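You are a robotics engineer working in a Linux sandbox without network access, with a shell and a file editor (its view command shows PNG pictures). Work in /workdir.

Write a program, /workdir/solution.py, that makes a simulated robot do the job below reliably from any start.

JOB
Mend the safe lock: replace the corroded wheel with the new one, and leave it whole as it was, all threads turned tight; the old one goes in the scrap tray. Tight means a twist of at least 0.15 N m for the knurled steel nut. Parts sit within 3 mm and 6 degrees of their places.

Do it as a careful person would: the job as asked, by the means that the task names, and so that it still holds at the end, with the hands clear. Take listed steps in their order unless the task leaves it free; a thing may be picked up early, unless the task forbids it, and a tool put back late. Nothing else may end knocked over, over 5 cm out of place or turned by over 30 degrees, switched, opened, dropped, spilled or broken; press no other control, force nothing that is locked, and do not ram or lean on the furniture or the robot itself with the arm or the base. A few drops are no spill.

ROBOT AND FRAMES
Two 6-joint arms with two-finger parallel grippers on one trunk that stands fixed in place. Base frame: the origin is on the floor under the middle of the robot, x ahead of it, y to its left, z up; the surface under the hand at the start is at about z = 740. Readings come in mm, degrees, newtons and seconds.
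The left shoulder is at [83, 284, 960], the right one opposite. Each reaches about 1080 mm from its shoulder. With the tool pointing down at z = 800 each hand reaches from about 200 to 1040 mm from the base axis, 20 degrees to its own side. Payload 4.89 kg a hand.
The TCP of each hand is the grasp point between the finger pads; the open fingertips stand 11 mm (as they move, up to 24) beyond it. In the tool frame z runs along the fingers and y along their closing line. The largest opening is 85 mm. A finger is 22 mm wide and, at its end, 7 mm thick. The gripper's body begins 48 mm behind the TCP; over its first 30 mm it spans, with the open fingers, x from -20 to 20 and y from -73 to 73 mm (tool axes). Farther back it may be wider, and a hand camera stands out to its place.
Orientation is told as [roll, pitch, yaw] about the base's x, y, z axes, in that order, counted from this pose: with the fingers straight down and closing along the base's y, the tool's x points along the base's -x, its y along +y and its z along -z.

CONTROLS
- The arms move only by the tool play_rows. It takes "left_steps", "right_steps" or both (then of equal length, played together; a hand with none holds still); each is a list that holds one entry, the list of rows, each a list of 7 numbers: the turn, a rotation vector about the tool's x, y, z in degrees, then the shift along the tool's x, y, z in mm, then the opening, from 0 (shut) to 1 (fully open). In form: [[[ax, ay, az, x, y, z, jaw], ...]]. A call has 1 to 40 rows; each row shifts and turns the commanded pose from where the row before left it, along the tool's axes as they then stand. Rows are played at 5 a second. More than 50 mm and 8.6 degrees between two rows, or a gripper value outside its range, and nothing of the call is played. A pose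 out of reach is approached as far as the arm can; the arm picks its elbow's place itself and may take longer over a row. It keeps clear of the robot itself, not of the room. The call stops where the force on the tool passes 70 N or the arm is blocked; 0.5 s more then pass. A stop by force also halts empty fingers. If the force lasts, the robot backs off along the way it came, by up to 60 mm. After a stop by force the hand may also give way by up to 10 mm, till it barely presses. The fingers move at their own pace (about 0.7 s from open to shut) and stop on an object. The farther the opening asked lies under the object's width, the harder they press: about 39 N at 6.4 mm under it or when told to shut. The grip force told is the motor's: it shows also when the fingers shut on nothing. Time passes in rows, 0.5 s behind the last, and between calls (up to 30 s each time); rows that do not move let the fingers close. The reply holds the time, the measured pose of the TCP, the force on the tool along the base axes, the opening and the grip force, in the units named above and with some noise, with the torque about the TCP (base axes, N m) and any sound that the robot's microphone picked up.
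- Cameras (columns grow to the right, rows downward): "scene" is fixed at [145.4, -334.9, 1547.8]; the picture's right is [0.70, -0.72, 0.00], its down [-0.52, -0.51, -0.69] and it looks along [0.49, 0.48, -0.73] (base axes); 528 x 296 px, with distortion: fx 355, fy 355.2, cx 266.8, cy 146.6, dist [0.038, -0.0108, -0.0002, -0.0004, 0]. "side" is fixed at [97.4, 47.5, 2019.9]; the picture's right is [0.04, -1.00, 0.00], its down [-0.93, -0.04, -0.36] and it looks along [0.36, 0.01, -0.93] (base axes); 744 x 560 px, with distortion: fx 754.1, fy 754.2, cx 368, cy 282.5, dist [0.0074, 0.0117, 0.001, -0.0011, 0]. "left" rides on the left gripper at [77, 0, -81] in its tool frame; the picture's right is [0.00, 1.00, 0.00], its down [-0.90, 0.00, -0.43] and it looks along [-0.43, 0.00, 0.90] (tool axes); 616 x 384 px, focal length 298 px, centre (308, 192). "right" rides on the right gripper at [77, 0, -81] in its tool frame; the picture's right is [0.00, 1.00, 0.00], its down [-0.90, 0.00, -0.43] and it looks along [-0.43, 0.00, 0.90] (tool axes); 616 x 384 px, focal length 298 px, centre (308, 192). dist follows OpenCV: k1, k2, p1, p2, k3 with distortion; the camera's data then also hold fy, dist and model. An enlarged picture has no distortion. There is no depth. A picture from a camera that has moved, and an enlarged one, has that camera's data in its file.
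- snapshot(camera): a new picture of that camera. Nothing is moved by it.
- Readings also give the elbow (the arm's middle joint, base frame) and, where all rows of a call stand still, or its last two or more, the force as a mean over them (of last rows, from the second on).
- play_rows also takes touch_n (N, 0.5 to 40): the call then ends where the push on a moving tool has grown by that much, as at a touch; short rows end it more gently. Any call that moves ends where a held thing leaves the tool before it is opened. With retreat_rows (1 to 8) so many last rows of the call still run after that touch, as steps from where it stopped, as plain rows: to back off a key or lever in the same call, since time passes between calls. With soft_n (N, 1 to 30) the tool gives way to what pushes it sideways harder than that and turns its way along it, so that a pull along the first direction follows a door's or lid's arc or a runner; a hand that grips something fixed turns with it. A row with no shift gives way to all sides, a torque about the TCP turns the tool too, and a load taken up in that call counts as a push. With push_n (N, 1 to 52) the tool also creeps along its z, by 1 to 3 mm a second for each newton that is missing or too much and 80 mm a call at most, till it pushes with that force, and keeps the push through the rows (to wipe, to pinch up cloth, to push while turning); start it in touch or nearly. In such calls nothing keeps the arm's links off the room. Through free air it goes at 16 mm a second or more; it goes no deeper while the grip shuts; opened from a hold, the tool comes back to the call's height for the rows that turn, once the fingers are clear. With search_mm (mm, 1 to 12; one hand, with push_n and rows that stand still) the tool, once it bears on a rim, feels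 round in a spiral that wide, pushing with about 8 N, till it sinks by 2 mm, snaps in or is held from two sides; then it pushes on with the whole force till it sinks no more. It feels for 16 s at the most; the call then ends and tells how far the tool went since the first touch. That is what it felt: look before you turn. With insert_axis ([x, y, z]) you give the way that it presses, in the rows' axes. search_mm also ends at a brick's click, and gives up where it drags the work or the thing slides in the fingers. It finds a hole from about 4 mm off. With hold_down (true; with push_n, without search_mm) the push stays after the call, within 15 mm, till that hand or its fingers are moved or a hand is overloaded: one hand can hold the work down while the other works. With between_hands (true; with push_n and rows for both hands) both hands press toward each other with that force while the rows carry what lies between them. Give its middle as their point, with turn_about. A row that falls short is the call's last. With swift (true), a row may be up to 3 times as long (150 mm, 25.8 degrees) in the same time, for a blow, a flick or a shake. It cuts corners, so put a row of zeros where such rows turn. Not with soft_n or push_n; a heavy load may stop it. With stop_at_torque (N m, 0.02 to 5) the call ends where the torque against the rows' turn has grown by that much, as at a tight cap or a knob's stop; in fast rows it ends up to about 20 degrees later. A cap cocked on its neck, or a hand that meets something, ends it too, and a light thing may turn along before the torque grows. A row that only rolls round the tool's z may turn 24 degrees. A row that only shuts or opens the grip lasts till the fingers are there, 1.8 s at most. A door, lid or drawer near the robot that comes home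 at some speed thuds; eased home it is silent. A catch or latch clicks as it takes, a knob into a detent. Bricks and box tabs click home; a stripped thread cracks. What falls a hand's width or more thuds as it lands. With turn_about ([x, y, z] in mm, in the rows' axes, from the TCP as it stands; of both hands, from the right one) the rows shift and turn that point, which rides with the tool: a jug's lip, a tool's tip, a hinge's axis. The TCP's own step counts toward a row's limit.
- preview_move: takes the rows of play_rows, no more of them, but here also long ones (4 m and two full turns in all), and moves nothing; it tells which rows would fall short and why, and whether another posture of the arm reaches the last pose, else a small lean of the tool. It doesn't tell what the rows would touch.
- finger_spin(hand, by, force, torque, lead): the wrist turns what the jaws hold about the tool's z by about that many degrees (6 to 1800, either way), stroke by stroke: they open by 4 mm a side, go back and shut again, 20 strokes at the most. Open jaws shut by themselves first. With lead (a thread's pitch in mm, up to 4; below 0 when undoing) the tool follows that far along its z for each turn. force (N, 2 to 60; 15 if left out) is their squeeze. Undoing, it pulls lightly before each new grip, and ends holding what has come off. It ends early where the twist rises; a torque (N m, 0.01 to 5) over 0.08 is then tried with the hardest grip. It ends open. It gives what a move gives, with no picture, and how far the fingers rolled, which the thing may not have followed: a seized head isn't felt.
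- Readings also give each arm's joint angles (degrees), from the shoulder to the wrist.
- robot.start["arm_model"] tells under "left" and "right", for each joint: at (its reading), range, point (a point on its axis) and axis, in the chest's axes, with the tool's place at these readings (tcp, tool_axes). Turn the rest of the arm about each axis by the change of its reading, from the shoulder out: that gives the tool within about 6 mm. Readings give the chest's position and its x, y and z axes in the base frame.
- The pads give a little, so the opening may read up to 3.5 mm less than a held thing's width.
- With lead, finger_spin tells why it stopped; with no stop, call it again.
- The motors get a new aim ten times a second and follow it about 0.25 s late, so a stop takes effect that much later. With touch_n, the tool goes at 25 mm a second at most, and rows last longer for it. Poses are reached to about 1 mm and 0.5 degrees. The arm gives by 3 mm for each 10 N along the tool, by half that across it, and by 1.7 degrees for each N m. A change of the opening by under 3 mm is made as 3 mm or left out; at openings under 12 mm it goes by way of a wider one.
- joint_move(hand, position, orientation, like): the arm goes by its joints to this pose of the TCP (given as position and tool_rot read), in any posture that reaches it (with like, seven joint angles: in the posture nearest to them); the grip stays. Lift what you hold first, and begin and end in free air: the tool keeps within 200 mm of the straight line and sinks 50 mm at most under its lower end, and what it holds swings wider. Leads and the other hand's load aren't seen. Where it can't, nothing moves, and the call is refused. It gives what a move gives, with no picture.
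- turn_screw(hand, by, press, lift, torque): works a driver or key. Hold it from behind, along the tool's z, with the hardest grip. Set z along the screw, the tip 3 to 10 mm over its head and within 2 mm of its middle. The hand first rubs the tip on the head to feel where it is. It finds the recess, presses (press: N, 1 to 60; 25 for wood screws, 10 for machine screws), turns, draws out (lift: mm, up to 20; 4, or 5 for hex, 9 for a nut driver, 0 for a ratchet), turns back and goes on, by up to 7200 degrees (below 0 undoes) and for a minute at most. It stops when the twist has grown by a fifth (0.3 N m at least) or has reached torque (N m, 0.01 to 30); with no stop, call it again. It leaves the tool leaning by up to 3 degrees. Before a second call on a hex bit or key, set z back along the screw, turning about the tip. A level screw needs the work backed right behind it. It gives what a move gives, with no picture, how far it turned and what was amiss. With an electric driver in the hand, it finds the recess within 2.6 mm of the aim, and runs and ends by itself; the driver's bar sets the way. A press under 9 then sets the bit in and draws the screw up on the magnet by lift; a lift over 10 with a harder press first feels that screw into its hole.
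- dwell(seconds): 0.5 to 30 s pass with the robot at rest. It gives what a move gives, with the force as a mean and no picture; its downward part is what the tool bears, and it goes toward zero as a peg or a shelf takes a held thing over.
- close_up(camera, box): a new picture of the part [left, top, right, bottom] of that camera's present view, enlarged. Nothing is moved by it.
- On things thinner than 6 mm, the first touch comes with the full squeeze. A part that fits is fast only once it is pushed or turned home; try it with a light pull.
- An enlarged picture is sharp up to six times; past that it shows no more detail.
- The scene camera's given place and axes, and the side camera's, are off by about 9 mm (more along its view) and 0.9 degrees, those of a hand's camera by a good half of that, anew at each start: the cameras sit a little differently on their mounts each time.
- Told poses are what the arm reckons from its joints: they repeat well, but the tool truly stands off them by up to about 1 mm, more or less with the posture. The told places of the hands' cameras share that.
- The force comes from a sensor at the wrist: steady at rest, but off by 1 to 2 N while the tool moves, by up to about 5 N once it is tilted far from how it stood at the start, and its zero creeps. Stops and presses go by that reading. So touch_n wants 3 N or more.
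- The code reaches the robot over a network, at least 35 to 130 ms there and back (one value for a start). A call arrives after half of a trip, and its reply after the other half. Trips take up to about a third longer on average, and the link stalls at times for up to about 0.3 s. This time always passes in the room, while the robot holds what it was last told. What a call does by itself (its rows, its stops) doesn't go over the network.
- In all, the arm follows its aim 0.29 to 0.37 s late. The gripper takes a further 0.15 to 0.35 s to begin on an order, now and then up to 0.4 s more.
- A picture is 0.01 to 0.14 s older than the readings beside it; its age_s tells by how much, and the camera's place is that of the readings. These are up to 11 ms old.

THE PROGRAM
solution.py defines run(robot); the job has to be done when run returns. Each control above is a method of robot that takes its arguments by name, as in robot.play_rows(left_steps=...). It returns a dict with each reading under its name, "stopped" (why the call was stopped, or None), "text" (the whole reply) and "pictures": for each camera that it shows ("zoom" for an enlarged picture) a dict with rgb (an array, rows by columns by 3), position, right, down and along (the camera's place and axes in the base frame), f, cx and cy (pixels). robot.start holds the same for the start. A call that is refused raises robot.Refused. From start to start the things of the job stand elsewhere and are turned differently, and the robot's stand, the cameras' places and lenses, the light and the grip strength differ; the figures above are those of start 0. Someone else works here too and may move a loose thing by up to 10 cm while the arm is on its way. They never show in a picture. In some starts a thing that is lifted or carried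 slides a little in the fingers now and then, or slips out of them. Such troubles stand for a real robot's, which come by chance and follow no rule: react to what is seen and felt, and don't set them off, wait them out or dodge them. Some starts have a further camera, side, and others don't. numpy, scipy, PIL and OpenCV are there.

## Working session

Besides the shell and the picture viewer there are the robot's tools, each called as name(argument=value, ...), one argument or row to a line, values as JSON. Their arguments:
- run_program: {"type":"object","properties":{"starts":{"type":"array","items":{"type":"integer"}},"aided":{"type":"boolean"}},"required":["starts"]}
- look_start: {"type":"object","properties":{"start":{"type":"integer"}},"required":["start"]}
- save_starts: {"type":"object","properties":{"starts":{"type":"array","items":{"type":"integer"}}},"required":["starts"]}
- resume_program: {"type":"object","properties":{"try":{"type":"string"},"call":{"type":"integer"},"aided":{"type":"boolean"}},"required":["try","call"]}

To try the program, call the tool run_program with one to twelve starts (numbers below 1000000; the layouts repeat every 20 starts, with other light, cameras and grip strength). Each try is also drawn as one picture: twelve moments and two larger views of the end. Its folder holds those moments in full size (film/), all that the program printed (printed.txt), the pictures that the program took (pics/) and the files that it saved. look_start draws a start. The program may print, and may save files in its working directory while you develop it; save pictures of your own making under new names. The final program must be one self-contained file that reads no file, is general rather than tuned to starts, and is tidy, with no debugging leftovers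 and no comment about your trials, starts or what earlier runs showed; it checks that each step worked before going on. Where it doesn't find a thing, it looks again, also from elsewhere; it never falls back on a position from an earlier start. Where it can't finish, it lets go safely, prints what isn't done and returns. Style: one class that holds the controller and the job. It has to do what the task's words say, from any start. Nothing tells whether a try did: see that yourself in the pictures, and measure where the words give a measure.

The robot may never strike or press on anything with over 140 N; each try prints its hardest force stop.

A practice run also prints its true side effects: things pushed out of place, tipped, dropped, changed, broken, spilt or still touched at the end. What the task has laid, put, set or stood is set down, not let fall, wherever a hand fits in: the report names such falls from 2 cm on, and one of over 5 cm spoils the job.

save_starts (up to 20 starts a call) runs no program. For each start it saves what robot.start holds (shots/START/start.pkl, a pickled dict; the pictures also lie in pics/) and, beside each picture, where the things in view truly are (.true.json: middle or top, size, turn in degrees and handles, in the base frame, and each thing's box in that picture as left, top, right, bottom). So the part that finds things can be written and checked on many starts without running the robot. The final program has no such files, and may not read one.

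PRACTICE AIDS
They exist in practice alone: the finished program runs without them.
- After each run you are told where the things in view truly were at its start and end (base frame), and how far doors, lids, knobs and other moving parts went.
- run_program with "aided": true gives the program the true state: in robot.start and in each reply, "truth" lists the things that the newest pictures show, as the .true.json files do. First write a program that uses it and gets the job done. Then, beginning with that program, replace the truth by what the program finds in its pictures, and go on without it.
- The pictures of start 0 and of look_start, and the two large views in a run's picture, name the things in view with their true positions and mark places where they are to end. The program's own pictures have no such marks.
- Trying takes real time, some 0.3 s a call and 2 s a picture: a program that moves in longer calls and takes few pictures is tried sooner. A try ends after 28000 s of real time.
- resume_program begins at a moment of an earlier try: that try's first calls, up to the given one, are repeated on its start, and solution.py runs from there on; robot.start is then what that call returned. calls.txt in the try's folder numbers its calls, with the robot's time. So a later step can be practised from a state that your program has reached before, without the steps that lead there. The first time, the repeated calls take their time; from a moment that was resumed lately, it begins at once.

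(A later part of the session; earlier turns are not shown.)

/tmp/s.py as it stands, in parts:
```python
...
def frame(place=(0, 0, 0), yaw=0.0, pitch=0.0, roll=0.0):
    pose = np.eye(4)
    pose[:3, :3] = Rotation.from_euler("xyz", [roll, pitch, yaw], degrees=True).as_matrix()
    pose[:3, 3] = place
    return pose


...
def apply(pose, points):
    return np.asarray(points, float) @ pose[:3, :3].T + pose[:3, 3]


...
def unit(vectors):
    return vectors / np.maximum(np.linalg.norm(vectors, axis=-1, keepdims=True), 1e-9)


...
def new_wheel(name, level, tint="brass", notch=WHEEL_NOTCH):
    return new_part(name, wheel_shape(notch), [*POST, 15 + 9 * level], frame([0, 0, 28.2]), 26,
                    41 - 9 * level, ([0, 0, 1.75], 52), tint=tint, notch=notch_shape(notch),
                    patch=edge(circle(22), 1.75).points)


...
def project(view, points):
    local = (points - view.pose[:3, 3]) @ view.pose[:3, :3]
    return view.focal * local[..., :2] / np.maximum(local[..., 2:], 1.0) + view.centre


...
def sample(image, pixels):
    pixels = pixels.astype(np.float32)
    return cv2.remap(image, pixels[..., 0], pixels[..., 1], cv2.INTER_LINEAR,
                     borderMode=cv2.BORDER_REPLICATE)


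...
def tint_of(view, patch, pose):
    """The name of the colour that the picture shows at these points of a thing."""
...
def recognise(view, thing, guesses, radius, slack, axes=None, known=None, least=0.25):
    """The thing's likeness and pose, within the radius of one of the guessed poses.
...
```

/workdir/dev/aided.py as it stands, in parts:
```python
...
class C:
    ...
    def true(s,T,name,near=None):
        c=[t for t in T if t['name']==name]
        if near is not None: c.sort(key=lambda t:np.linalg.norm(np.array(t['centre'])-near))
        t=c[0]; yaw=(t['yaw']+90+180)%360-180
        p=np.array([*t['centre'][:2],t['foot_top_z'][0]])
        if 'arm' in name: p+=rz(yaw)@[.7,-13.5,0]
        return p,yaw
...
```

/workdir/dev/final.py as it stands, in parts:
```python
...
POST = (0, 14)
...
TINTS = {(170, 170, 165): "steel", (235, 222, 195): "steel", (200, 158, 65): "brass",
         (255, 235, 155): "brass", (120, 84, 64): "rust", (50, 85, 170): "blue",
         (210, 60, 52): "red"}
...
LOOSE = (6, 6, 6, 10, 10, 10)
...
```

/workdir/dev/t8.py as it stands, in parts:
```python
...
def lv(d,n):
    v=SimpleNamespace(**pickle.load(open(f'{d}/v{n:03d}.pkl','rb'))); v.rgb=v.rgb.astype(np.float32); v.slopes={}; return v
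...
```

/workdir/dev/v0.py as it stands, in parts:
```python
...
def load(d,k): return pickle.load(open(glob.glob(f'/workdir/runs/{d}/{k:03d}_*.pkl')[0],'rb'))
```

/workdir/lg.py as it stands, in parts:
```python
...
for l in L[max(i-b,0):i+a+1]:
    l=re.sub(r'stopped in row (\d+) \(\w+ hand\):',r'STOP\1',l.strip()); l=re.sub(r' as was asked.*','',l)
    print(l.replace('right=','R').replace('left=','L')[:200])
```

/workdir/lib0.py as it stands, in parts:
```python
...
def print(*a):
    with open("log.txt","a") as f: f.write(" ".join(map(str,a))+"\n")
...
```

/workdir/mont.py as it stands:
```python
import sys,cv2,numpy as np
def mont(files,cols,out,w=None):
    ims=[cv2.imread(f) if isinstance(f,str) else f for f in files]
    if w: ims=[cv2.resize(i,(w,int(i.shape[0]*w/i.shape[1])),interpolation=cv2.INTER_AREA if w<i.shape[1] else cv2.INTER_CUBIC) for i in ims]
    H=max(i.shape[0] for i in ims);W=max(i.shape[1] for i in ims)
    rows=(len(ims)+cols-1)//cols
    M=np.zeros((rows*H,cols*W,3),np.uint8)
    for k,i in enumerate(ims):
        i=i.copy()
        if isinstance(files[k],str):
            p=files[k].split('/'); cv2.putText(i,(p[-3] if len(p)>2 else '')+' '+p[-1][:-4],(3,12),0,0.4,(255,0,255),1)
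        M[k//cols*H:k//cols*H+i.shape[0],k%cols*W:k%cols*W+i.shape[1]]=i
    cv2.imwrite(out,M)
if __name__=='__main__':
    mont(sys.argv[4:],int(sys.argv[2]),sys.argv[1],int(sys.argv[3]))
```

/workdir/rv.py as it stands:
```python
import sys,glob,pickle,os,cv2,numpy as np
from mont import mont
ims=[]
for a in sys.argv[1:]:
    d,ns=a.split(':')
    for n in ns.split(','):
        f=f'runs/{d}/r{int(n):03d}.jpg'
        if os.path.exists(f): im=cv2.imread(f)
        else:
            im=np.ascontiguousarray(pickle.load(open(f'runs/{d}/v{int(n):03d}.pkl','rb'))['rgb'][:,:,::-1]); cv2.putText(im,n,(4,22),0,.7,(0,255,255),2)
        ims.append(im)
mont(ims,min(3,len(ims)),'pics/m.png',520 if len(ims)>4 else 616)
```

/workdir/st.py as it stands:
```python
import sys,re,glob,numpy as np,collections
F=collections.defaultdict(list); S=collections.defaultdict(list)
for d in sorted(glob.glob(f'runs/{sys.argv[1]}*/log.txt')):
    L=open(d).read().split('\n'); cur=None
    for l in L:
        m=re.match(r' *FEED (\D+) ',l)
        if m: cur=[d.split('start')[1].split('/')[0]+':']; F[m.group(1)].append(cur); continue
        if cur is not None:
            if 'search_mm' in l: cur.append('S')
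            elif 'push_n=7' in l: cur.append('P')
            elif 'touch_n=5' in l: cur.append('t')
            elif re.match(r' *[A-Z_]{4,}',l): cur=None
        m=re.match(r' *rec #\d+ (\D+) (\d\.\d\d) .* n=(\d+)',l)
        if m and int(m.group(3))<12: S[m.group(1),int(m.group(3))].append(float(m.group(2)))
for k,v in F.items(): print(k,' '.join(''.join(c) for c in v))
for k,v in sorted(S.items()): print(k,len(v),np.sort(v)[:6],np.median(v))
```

View /workdir/start0/pics/000_side.png

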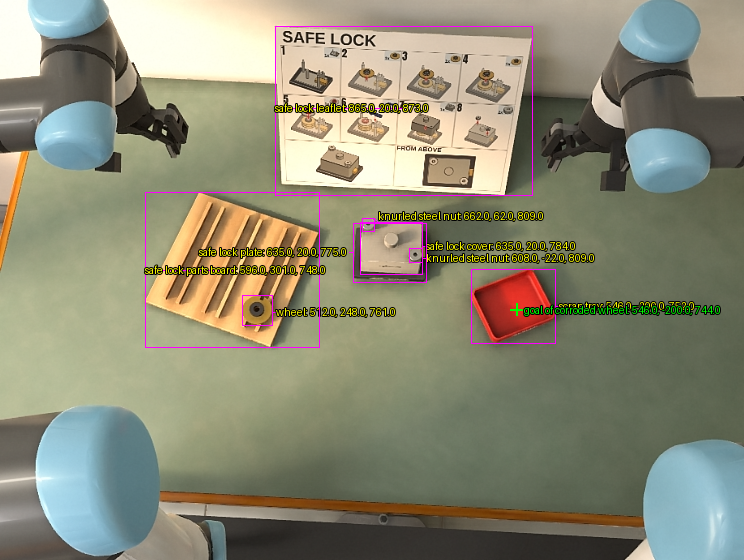

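```bash
cd /workdir && cat > dev/t9.py <<'EOF'
from t8 import *
import json
for s in range(20):
    f=glob.glob(f'/workdir/shots/{s}/pics/*.true.json')
    T={}
    for g in f:
        d=json.load(open(g))
        d=d if isinstance(d,list) else d.get('things',d)
        for t in d: T[t['name']]=t
    print(s,*['%s %s'%(k.split()[-1],np.round(T[k].get('centre',T[k].get('middle')))[:2]) for k in T if k in('safe lock plate','wheel','scrap tray','safe lock leaflet')])
EOF
cd dev && python3 t9.py; cd ..; for s in 3 5 6 10 11; do echo $s; grep -n "SEARCH\|cross" runs/015_start$s/log.txt | head -12|cut -c1-140; grep -m3 -A3 "SEARCH new\|SEARCH scrap" runs/015_start$s/log.txt | grep "rec" | cut -c1-40; done
```

```text
0 wheel [512. 248.] tray [ 546. -200.] plate [635.  20.] leaflet [865.  20.]
1 wheel [573. 139.] tray [ 734. -285.] plate [735. -80.]
2 wheel [541. 236.] tray [ 675. -123.] leaflet [897. 112.] plate [685.  70.]
3 wheel [587. 176.] tray [ 721. -190.] plate [735. -30.]
4 wheel [493. 208.] tray [ 638. -196.] plate [635.  20.] leaflet [867.  37.]
5 wheel [521. 237.] tray [ 548. -137.] plate [635.  70.]
6 wheel [593. 223.] tray [ 705. -237.] plate [735.  20.] leaflet [952.  -3.]
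7 wheel [563. 204.] tray [ 592. -122.] plate [635.  70.]
8 wheel [592. 167.] tray [ 673. -242.] plate [735. -30.]
9 wheel [563. 145.] tray [ 665. -206.] plate [685. -30.]
10 wheel [524. 194.] tray [ 645. -223.] plate [635.  20.]
11 wheel [589. 250.] tray [ 711. -159.] plate [685.  70.] leaflet [902.  62.]
12 wheel [480. 174.] tray [ 549. -215.] leaflet [846. -11.] plate [635. -30.]
13 wheel [566. 210.] tray [ 708. -164.] plate [685.  70.]
14 wheel [600. 194.] tray [ 702. -207.] plate [735.  20.]
15 wheel [591. 202.] tray [ 678. -152.] plate [685.  70.] leaflet [908. 108.]
16 wheel [523. 173.] plate [635. -30.] tray [ 665. -286.] leaflet [858. -23.]
17 wheel [512. 362.] tray [707. -86.] plate [685. 120.] leaflet [902.  86.]
18 wheel [541.  83.] tray [ 550. -303.] plate [635. -80.] leaflet [857. -86.]
19 wheel [583. 131.] tray [ 616. -252.] plate [685. -30.]
3
2:SEARCH lock [620.   0.   0.]
37:SEARCH new wheel [734.8 -30.4   0. ]
192:     cross new wheel [586.0 175.3 16.6|r-0.7 p-0.3 y-2.1] [586.0 175.3 16.6|r-0.7 p-0.3 y-2.1] [586.0 175.4 20.1|r179.5 p-0.2 y-2.2] [58
193:SEARCH scrap tray [734.8 -30.4   0. ]
197:     cross scrap tray err [ 1.2 -2.6 -3.1] true tilt 0 yaw -20.0
208:     cross scrap tray [721.2 -189.5 0.5|r-0.1 p0.5 y70.4] err [0.2 0.6 1.1] true tilt 0 yaw -20.0
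629:     SEARCH cover [ 609.4 -110.7   64.5]
635:     cross cover [570.6 -129.2 0.7|r-0.2 p-0.3 y9.2] err [-0.6 -0.2  0.7] true tilt 0 yaw 9.0
649:     SEARCH cover [ 570.7 -129.1   32. ]
655:     cross cover [508.3 -66.3 0.6|r-0.2 p-0.9 y11.0] err [-0.2 -0.3  0.6] true tilt 0 yaw 11.0
      rec #15 new wheel 0.00 None n=4 0.
      rec #15 new wheel 0.00 None n=4 0.
      rec #57 scrap tray 0.79 [722.6 -19
5
2:SEARCH lock [620.   0.   0.]
37:SEARCH new wheel [634.7  69.8   0. ]
191:     cross new wheel [521.4 236.9 15.9|r-0.2 p-1.0 y3.2] [521.4 236.9 15.9|r-0.2 p-1.0 y3.2] [521.3 236.9 19.5|r-180.0 p1.0 y179.5] err 
192:SEARCH scrap tray [634.7  69.8   0. ]
196:     cross scrap tray [546.8 -136.8 -1.3|r-0.3 p0.4 y77.8] err [-1.3  0.3 -0.7] true tilt 0 yaw -12.0
      rec #15 new wheel 0.00 None n=4 0.
      rec #15 new wheel 0.00 None n=4 0.
      rec #57 scrap tray 0.80 [546.6 -13
6
2:SEARCH lock [620.   0.   0.]
37:SEARCH new wheel [735.   19.9   0. ]
56:     cross new wheel err [ 335.5 -180.7   39. ] true tilt 0 yaw 0.0
145:     cross new wheel err [38.9 14.6 40.3] true tilt 0 yaw 0.0
197:     cross new wheel [593.1 221.9 18.4|r-0.8 p0.1 y-0.2] [593.1 221.9 18.4|r-0.8 p0.1 y-0.2] [593.1 222.0 21.9|r179.4 p0.3 y-0.2] [593.1
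198:SEARCH scrap tray [735.   19.9   0. ]
202:     cross scrap tray err [ 2.7 -3.9 -4. ] true tilt 0 yaw -31.0
218:     cross scrap tray err [  0.6 -12.4  -7.8] true tilt 0 yaw -31.0
274:     cross scrap tray [705.2 -238.1 2.0|r-0.1 p-0.0 y58.6] err [ 0.1 -1.   2.6] true tilt 0 yaw -31.0
      rec #15 new wheel 0.00 None n=4 0.
      rec #15 new wheel 0.00 None n=4 0.
      rec #59 scrap tray 0.74 [707.2 -24
10
2:SEARCH lock [620.   0.   0.]
37:SEARCH new wheel [634.7  20.7   0. ]
191:     cross new wheel [523.2 194.5 17.8|r0.0 p-0.3 y-0.5] [523.2 194.4 21.3|r179.8 p-0.0 y-179.2] err [-1.   0.5  1.3] true tilt 0 yaw 28
192:SEARCH scrap tray [634.7  20.7   0. ]
196:     cross scrap tray [644.4 -222.0 -0.9|r-0.3 p-0.2 y76.8] err [-0.7  0.9 -0.3] true tilt 0 yaw -13.0
725:     SEARCH nut [512.   20.8   6.4]
731:     cross nut [537.8 -34.5 0.5|r4.9 p-1.8 y-0.2] err [-0.4  1.   1. ] true tilt 0 yaw -21.0
      rec #15 new wheel 0.00 None n=4 0.
      rec #15 new wheel 0.00 None n=4 0.
      rec #57 scrap tray 0.67 [644.9 -22
11
2:SEARCH lock [620.   0.   0.]
37:SEARCH new wheel [684.9  69.7   0. ]
44:     cross new wheel [589.6 250.3 18.2|r-0.9 p0.0 y12.9] [589.6 250.3 18.2|r-0.9 p0.0 y12.9] [589.6 250.4 21.7|r179.2 p0.1 y12.9] [589.6 
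45:SEARCH scrap tray [684.9  69.7   0. ]
49:     cross scrap tray err [-0.4 -0.5 -2.4] true tilt 0 yaw -14.0
63:     cross scrap tray err [ 2.4  8.5 -2.8] true tilt 0 yaw -14.0
120:     cross scrap tray [710.5 -161.2 3.2|r0.3 p0.2 y75.5] err [-0.4 -2.1  3.8] true tilt 0 yaw -14.0
      rec #15 new wheel 0.84 [589.5 251.
      rec #15 new wheel 0.75 [589.5 252.
      rec #18 scrap tray 0.70 [710.7 -15
```

```bash
cd /workdir && python3 rv.py 015_start6:13,14 015_start3:14 015_start5:14 015_start10:14 015_start11:14
```

```text
(no output)
```

View /workdir/pics/m.png

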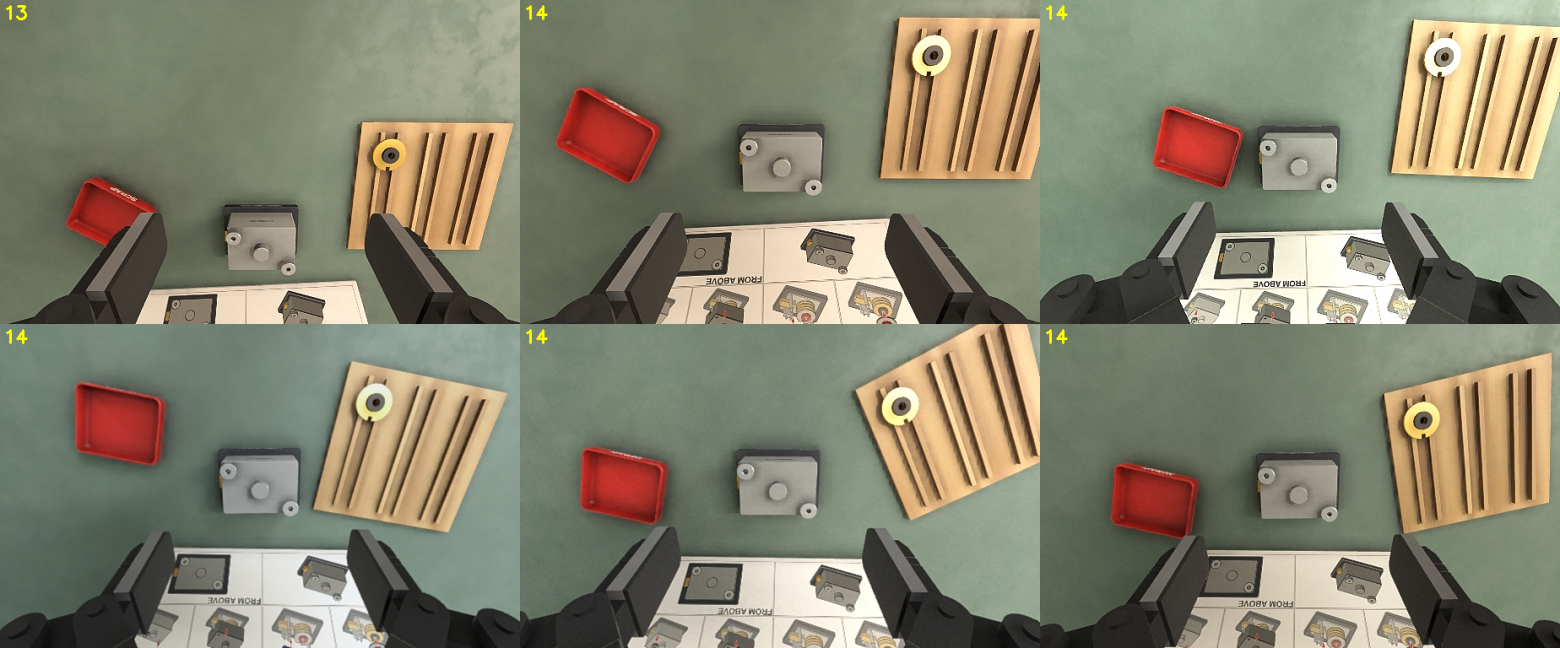

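```bash
cd /workdir && cat > dev/t10.py <<'EOF'
from t8 import *
w=new_wheel('new wheel',2)
for s in (3,5,6,10,11,0,1):
    d=f'/workdir/runs/015_start{s}'
    v=lv(d,15); T=[t for t in v.truth if t['name']=='wheel']
    if not T: print(s,'wheel not in view'); continue
    c=np.array(T[0]['centre'])-[0,0,744.5]
    sc,P=recognise(v,w,[frame(c)],12,LOOSE)
    col=np.median(sample(v.rgb,project(v,apply(P,w.patch))[None])[0],axis=0)
    print(s,round(sc,2),col,tint_of(v,w.patch,P))
EOF
cd dev; python3 t10.py; cd ..; python3 rv.py 015_start6:15,59,60 015_start3:15 015_start11:18,19
```

```text
3 0.78 [254.73633 254.53516 254.75781] steel
5 0.81 [229.      235.56445 222.79883] steel
6 0.78 [254.85352 254.63184 249.80664] steel
10 0.82 [254.70117 254.48438 223.63477] steel
11 0.84 [250.      244.09375 160.73047] brass
0 0.73 [254.45312 248.125   147.42188] brass
1 0.72 [254.16309 254.13574 179.04688] brass
```

View /workdir/pics/m.png

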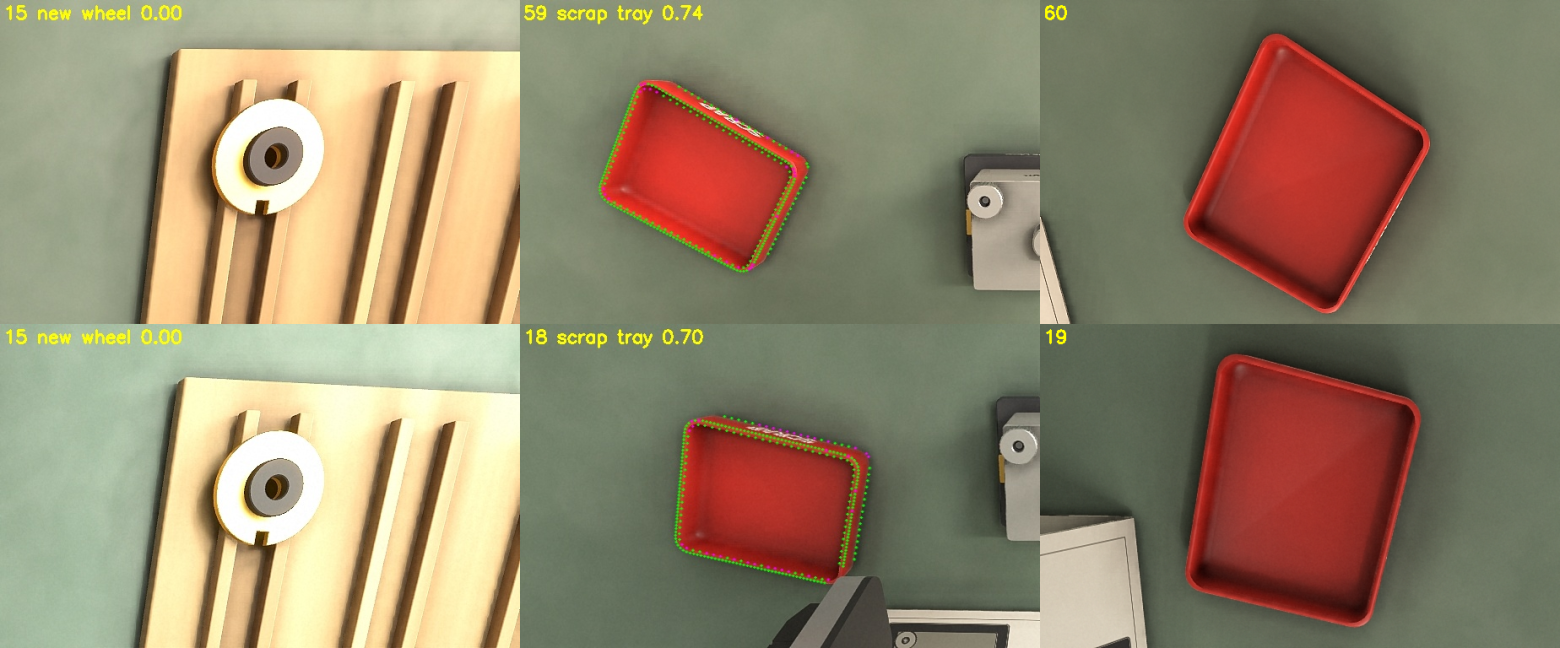

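```bash
cd /workdir && cat > dev/t11.py <<'EOF'
from t8 import *
import json
S=set()
for s in range(20):
    for g in glob.glob(f'/workdir/shots/{s}/pics/*.true.json'):
        d=json.load(open(g)); d=d if isinstance(d,list) else d.get('things',d)
        for t in d:
            if t['name']=='scrap tray': S.add(str(t['size']))
print(S)
w=new_wheel('w',2)
for f in sorted(glob.glob('/workdir/runs/01[2-5]*/log.txt')):
    L=open(f).read().split('\n'); out=[]; lvl=2
    for i,l in enumerate(L):
        if 'is_corroded ->' in l:
            n=[int(m.group(1)) for m in (re.match(r' *rec #(\d+)',x) for x in L[i-12:i]) if m][-1]+1
            m=[m for m in (re.match(r' *inspect lock \[(\S+) (\S+) (\S+)\|r(\S+) p(\S+) y(\S+)\]',x) for x in L[i-12:i]) if m]
            if not m: continue
            x,y,z,r,p,yw=map(float,m[-1].groups()); P=frame([x,y,z],yw)@frame([*POST,15+9*lvl]); lvl-=1
            v=lv(f[:-8],n)
            col=np.median(sample(v.rgb,project(v,apply(P,w.patch))[None])[0],axis=0)
            ang={}
            for k,nm in TINTS.items(): ang[nm]=min(ang.get(nm,99),np.degrees(np.arccos(unit(np.array(k))@unit(col))))
            out.append('%s %s r%.1f b%.1f s%.1f'%(l.split()[-1],col.astype(int),ang['rust'],ang['brass'],ang['steel']))
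    print(f.split('/')[-2],' | '.join(out))
EOF
cd dev; python3 t11.py
```

```text
{'[120.0, 100.0, 24.0]'}
013_start1 
013_start11 
013_start15 
013_start18 
013_start2 
014_start1 
014_start4 
015_start0 True [150  94  62] r5.1 b7.9 s15.6
015_start1 True [127  86  64] r1.0 b7.8 s11.6
015_start10 True [120  79  59] r2.1 b8.9 s12.6
015_start11 True [131  85  61] r2.9 b8.8 s13.5
015_start15 True [131  90  69] r0.3 b7.3 s10.8
015_start18 True [104  68  49] r2.8 b8.8 s13.3
015_start2 True [120  76  55] r3.3 b9.1 s13.9
015_start3 True [141  95  70] r1.4 b8.0 s11.9
015_start5 True [130  90  71] r0.5 b7.2 s10.4
015_start6 True [135  84  60] r4.1 b8.8 s14.6
015_start7 True [132  87  67] r1.5 b8.4 s12.0
015_start9 True [148  96  71] r2.6 b9.2 s13.2
```

```bash
cd /workdir && python3 st.py 015 | head -8; for s in $(grep -l search_mm runs/015_*/log.txt); do echo == $s; grep -n -B7 -A5 search_mm $s | sed -E 's/ +/ /g; s/stopped in row ([0-9]+) \(\w+ hand\):/STOP\1/; s/ as was asked.*//' | cut -c1-230; done | head -150
```

```text
new wheel 0:t 1:tPS 10:t 11:t 15:t 18:t 2:t 3:t 5:t 6:t 7:t 9:t
drive cam 0:t 1:t 10:t 11:t 15:t 18:t 2:t 3:t 5:t 6:t 7:t 9:t
drop arm 0:t 1:t 10:t 11:t 15:t 18:t 2:t 3:t 5:t 6:t 7:t 9:t
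cover 0:t 1:t 10:t 11:t 15: 15:t 18:t 2:t 3: 3:t 5:t 6:tPS 7:t 9:tPS
nut 0:t 0:t 1:tPS 1:t 10:t 10:t 11:t 11:t 15:t 15:t 18:t 18:tP 2:tPS 2:t 3:tPS 3:tPS 5:t 5:t 6:t 6:t 7:t 7:t 9:t 9:t
('corroded wheel', 9) 48 [0.73 0.75 0.76 0.77 0.77 0.77] 0.8
('corroded wheel', 10) 12 [0.74 0.74 0.74 0.74 0.74 0.75] 0.75
('cover', 1) 16 [0.06 0.14 0.65 0.69 0.69 0.72] 0.765
== runs/015_start1/log.txt
326- c237 right=13 t458 [734.3 -66.9 92.6|r-0.7 p1.7 y-0.3] F -0.6 -0.3 1.0 Tz 0.0 w 25.9 19.6
327- rec #47 lock 0.65 [734.3 -80.7 -0.7|r-0.0 p0.2 y-0.1] n=1 0.2s
328- rec #48 new wheel 0.73 [733.3 -67.1 63.3|r-0.1 p1.0 y-0.6] n=10 0.1s
329- held [-0.1 0.1 -29.4|r0.6 p-0.7 y-0.3]
330- c240 right=1 t460 [733.9 -66.8 86.5|r-0.6 p1.0 y0.2] F -0.3 -0.7 0.8 Tz -0.01 w 25.9 19.6
331- c241 right=19 touch_n=5 t462 [735.2 -66.7 74.7|r-0.4 p0.9 y0.2] F -0.3 -0.5 0.9 Tz -0.01 w 25.9 19.7 STOP10 TOUCH
332- c242 right=8 push_n=7 t465 [735.0 -67.0 66.9|r-0.3 p0.7 y0.2] F 1.0 1.9 1.6 Tz -0.01 w 25.9 19.8
333: c243 right=8 push_n=7 search_mm=2 t473 [731.0 -68.0 60.3|r0.0 p0.7 y0.5] F -0.6 -0.5 1.5 Tz -0.01 w 25.9 19.7 STOP8 it sank and bears again, or is held from two
334- c244 right=1 t474 [731.7 -66.9 60.2|r0.0 p0.7 y0.5] F -0.6 -0.7 1.3 Tz -0.02 w 34.1 0.0
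335- c245 right=4 t476 [731.6 -67.3 84.7|r0.0 p0.7 y0.5] F -0.5 -0.4 0.3 Tz -0.04 w 34.1 0.0
336- SITS_RIGHT new wheel
337- LOCATE lock
338- c246 right=7 t478 [743.0 -30.0 143.6|r0.0 p-0.2 y0.0] F -1.1 -0.8 0.8 Tz -0.04 w 85.2 0.0
--
493- c343 right=28 t622 [758.0 -40.6 107.5|r0.1 p0.9 y179.3] F -0.4 -0.3 0.6 Tz 0.0 w 21.1 20.2
494- rec #87 lock 0.55 [731.2 -82.0 0.3|r-0.0 p0.2 y0.8] n=1 0.2s
495- rec #88 nut 0.79 [754.3 -40.5 81.2|r-0.1 p0.1 y179.2] n=10 0.1s
496- held [4.1 -0.1 -26.2|r-0.2 p-0.8 y0.1]
497- c346 right=1 t623 [761.2 -40.0 101.2|r0.1 p0.9 y179.3] F -0.2 -0.1 0.8 Tz 0.0 w 21.1 19.7
498- c347 right=11 touch_n=5 t625 [761.1 -39.9 96.2|r0.1 p0.9 y179.3] F -0.6 -0.2 1.7 Tz 0.0 w 21.1 19.7 STOP7 TOUCH
499- c348 right=8 push_n=7 t627 [761.2 -39.9 96.2|r0.1 p0.9 y179.3] F -1.4 -0.8 7.2 Tz 0.01 w 21.1 19.1
500: c349 right=8 push_n=7 search_mm=2 t634 [759.0 -39.8 92.1|r0.3 p1.4 y179.2] F -0.5 -1.1 0.9 Tz 0.0 w 21.1 19.7 STOP8 it sank and bears again, or is held from two
501- c350 right=40 push_n=5 t643 [758.6 -37.7 90.3|r1.0 p1.1 y-140.9] F -0.4 -1.1 5.1 Tz 0.02 w 21.1 20.0
502- IS_FAST
503- c351 right=2 t644 [758.6 -37.7 90.3|r0.9 p1.1 y-140.8] F -0.6 -0.6 3.4 Tz -0.03 w 21.1 20.4
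504- c352 right=2 t645 [758.6 -37.7 90.3|r1.0 p1.2 y-140.8] F 2.4 -1.5 1.3 Tz 0.0 w 21.1 19.7
505- c353 right=2 t646 [758.6 -37.7 90.3|r1.0 p1.2 y-140.8] F 2.9 -1.1 -0.9 Tz 0.0 w 21.1 20.2
== runs/015_start2/log.txt
551- c363 left=24 t655 [713.6 111.6 107.0|r0.4 p0.6 y144.8] F 0.1 0.0 -0.5 Tz -0.03 w 21.6 27.8
552- rec #105 lock 0.51 [685.5 70.4 0.2|r0.2 p0.1 y-0.5] n=1 0.2s
553- rec #106 nut 0.90 [713.4 111.5 79.9|r0.2 p0.4 y145.1] n=10 0.1s
554- held [0.4 -0.0 -27.1|r-0.2 p-0.2 y0.3]
555- c366 left=1 t656 [713.5 111.4 101.2|r0.3 p0.1 y144.7] F 0.0 0.5 -0.3 Tz -0.02 w 21.6 27.9
556- c367 left=11 touch_n=5 t658 [713.7 111.6 97.9|r0.3 p0.1 y144.8] F -0.4 0.6 0.4 Tz -0.03 w 21.6 27.9 STOP6 TOUCH
557- c368 left=8 push_n=7 t660 [714.3 111.5 97.1|r0.3 p0.3 y144.7] F -0.4 -1.3 7.1 Tz -0.03 w 21.6 28.2
558: c369 left=8 push_n=7 search_mm=2 t667 [715.6 112.0 92.4|r-0.1 p-0.2 y144.6] F 0.1 0.5 0.1 Tz -0.03 w 21.2 27.8 STOP8 it sank and bears again, or is held from two 
559- c370 left=40 push_n=5 t676 [718.4 113.2 91.2|r-0.4 p0.6 y-175.2] F 6.7 2.1 4.6 Tz 0.01 w 21.2 28.1
560- IS_FAST
561- c371 left=2 t677 [718.1 113.3 91.2|r-0.3 p0.6 y-175.2] F 6.7 2.5 3.0 Tz 0.0 w 21.2 27.8
562- c372 left=2 t678 [717.4 113.4 91.3|r-0.3 p0.6 y-175.2] F 6.3 2.7 1.0 Tz 0.0 w 21.2 27.3
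563- c373 left=2 t680 [717.4 113.4 91.3|r-0.2 p0.5 y-175.2] F 4.2 3.1 -0.3 Tz -0.01 w 21.2 27.8
== runs/015_start3/log.txt
713- c437 right=29 t758 [761.3 11.2 107.4|r-0.1 p0.7 y-177.2] F 0.0 0.2 0.0 Tz -0.01 w 22.1 39.0
714- rec #154 lock 0.62 [734.9 -30.9 0.4|r-0.1 p0.3 y0.2] n=1 0.2s
715- rec #155 nut 0.81 [761.5 11.2 80.2|r-0.0 p0.6 y-177.2] n=10 0.1s
716- held [0.1 0.1 -27.2|r0.1 p-0.1 y0.0]
717- c440 right=1 t759 [762.2 11.6 100.9|r-0.2 p0.0 y-177.2] F -0.2 0.3 0.0 Tz -0.01 w 22.1 39.3
718- c441 right=11 touch_n=5 t761 [762.3 11.9 97.4|r-0.2 p0.0 y-177.2] F 0.0 0.6 1.0 Tz -0.01 w 22.1 38.3 STOP6 TOUCH
719- c442 right=8 push_n=7 t763 [762.4 12.0 97.4|r-0.2 p0.1 y-177.2] F -0.7 0.0 5.9 Tz -0.01 w 22.1 38.8
720: c443 right=8 push_n=7 search_mm=2 t770 [761.2 11.9 94.6|r0.1 p0.4 y-177.2] F 1.6 1.0 1.0 Tz -0.03 w 22.1 39.2 STOP8 it sank and bears again, or is held from two
721- c444 right=40 push_n=5 t779 [761.5 11.6 93.4|r0.5 p0.0 y-137.3] F -0.3 0.4 4.0 Tz 0.0 w 21.6 38.9
722- IS_FAST
723- c445 right=2 t780 [761.5 11.6 93.4|r0.5 p-0.1 y-137.2] F 0.6 0.6 2.5 Tz 0.0 w 21.6 39.0
724- c446 right=2 t781 [761.4 11.6 93.4|r0.5 p-0.1 y-137.2] F 0.5 0.5 2.7 Tz 0.0 w 21.6 39.3
725- c447 right=2 t782 [761.4 11.6 93.4|r0.5 p-0.1 y-137.2] F 0.9 0.7 0.4 Tz 0.0 w 21.6 38.8
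--
803- c506 right=28 t919 [708.3 -73.8 107.9|r0.1 p1.4 y177.8] F 0.1 0.0 0.1 Tz -0.02 w 22.1 39.4
804- rec #164 lock 0.60 [734.8 -31.3 0.1|r0.0 p0.0 y-0.2] n=1 0.2s
805- rec #165 nut 0.84 [707.5 -74.0 80.1|r-0.3 p0.4 y177.4] n=10 0.1s
806- held [1.5 0.2 -27.7|r-0.4 p-1.0 y-0.3]
807- c509 right=1 t920 [708.8 -73.2 101.8|r0.4 p1.0 y178.3] F 0.3 -0.2 0.2 Tz -0.02 w 22.1 39.0
808- c510 right=11 touch_n=5 t922 [708.9 -73.0 98.0|r0.4 p1.0 y178.3] F 0.3 0.0 1.2 Tz -0.01 w 22.1 38.7 STOP6 TOUCH
809- c511 right=8 push_n=7 t924 [709.0 -72.9 98.0|r0.4 p1.0 y178.3] F -0.7 -0.6 7.1 Tz -0.01 w 22.1 38.5
810: c512 right=8 push_n=7 search_mm=2 t941 [706.7 -72.3 94.8|r0.9 p1.0 y178.9] F -2.3 0.7 6.5 Tz -0.24 w 22.1 38.9
811- c513 right=40 push_n=5 t950 [706.7 -72.4 93.8|r0.6 p0.7 y-141.7] F -1.7 1.6 4.3 Tz 0.0 w 21.6 39.0
812- IS_FAST
813- c514 right=2 t951 [706.8 -72.5 93.8|r0.5 p0.7 y-141.7] F -1.6 2.1 2.7 Tz -0.03 w 21.6 38.6
814- c515 right=2 t952 [706.8 -72.5 93.8|r0.5 p0.7 y-141.7] F -1.7 1.9 2.8 Tz -0.03 w 21.6 38.5
815- c516 right=2 t954 [706.8 -72.5 93.8|r0.5 p0.7 y-141.7] F -1.1 2.3 0.6 Tz -0.03 w 21.6 38.5
== runs/015_start6/log.txt
712- c465 right=12 t747 [735.4 20.0 154.9|r-0.1 p-0.2 y-0.2] F -0.6 0.2 -0.8 Tz 0.02 w 24.0 28.3
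713- rec #190 lock 0.65 [735.7 19.0 -1.0|r-0.2 p-0.2 y-0.2] n=1 0.3s
714- rec #191 cover 0.76 [735.2 19.9 79.1|r-0.0 p-0.2 y-0.1] n=10 0.1s
715- held [-0.5 -0.0 -75.8|r0.1 p0.0 y0.1]
716- c468 right=1 t749 [735.2 19.8 149.4|r-0.1 p-0.2 y-0.2] F -0.2 0.5 -0.7 Tz 0.04 w 24.0 27.6
717- c469 right=22 touch_n=5 t753 [735.6 19.9 98.6|r0.0 p-0.2 y-0.1] F 0.2 0.0 -1.2 Tz 0.0 w 24.0 27.6 STOP20 TOUCH
718- c470 right=8 push_n=7 t755 [735.5 19.8 88.6|r-0.1 p-0.2 y-0.2] F -0.3 0.1 -0.7 Tz 0.05 w 24.0 27.5
719: c471 right=8 push_n=7 search_mm=2 t760 [733.6 18.6 87.8|r0.2 p-0.8 y-0.2] F -0.1 0.5 -1.0 Tz 0.02 w 24.0 28.0 STOP8 it sank and bears again, or is held from two
720- c472 right=1 t761 [733.7 18.7 87.9|r0.2 p-0.8 y-0.2] F 0.0 0.4 0.8 Tz 0.02 w 32.3 0.1
721- c473 right=4 t762 [733.3 18.5 112.7|r0.2 p-0.8 y-0.2] F 0.0 0.7 0.3 Tz -0.01 w 32.3 0.1
722- SITS_RIGHT cover
723- LOCATE lock
724- c474 right=6 t764 [744.9 69.5 143.6|r0.0 p-0.1 y-0.2] F 0.2 0.5 0.8 Tz 0.01 w 85.1 0.2
== runs/015_start9/log.txt
567- c358 right=13 t638 [686.0 -30.6 155.0|r0.0 p-0.2 y0.2] F -0.3 0.2 -2.1 Tz 0.0 w 23.9 28.9
568- rec #111 lock 0.68 [684.6 -30.9 -0.7|r0.1 p-0.1 y0.2] n=1 0.4s
569- rec #112 cover 0.78 [685.4 -30.7 78.7|r0.1 p-0.0 y0.3] n=10 0.1s
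570- held [-0.9 -0.1 -76.3|r0.1 p0.2 y0.1]
571- c361 right=1 t639 [686.0 -30.7 149.2|r0.0 p-0.2 y0.2] F -0.5 -0.5 -1.4 Tz -0.01 w 23.9 29.2
572- c362 right=22 touch_n=5 t643 [686.0 -30.3 102.6|r0.0 p-0.2 y0.2] F -0.3 -0.1 -2.1 Tz 0.02 w 23.9 28.7 STOP19 TOUCH
573- c363 right=8 push_n=7 t646 [685.5 -30.2 95.7|r-0.4 p-0.1 y0.2] F -1.6 0.8 5.4 Tz 0.03 w 23.9 28.8
574: c364 right=8 push_n=7 search_mm=2 t648 [685.4 -31.3 87.7|r1.5 p-0.8 y-0.2] F -0.8 0.3 0.1 Tz 0.1 w 23.9 28.9 STOP8 it sank and bears again, or is held from two
575- c365 right=1 t650 [685.4 -31.3 87.7|r1.5 p-0.8 y-0.2] F 0.1 -0.7 0.1 Tz 0.01 w 32.3 0.1
576- c366 right=4 t651 [685.0 -31.4 112.0|r1.5 p-0.8 y-0.2] F 0.3 -0.5 0.5 Tz 0.0 w 32.3 0.1
577- SITS_RIGHT cover
578- LOCATE lock
579- c367 right=6 t653 [693.9 19.8 144.0|r-0.1 p0.1 y-0.2] F -0.6 -0.3 0.0 Tz 0.01 w 85.1 0.1
```

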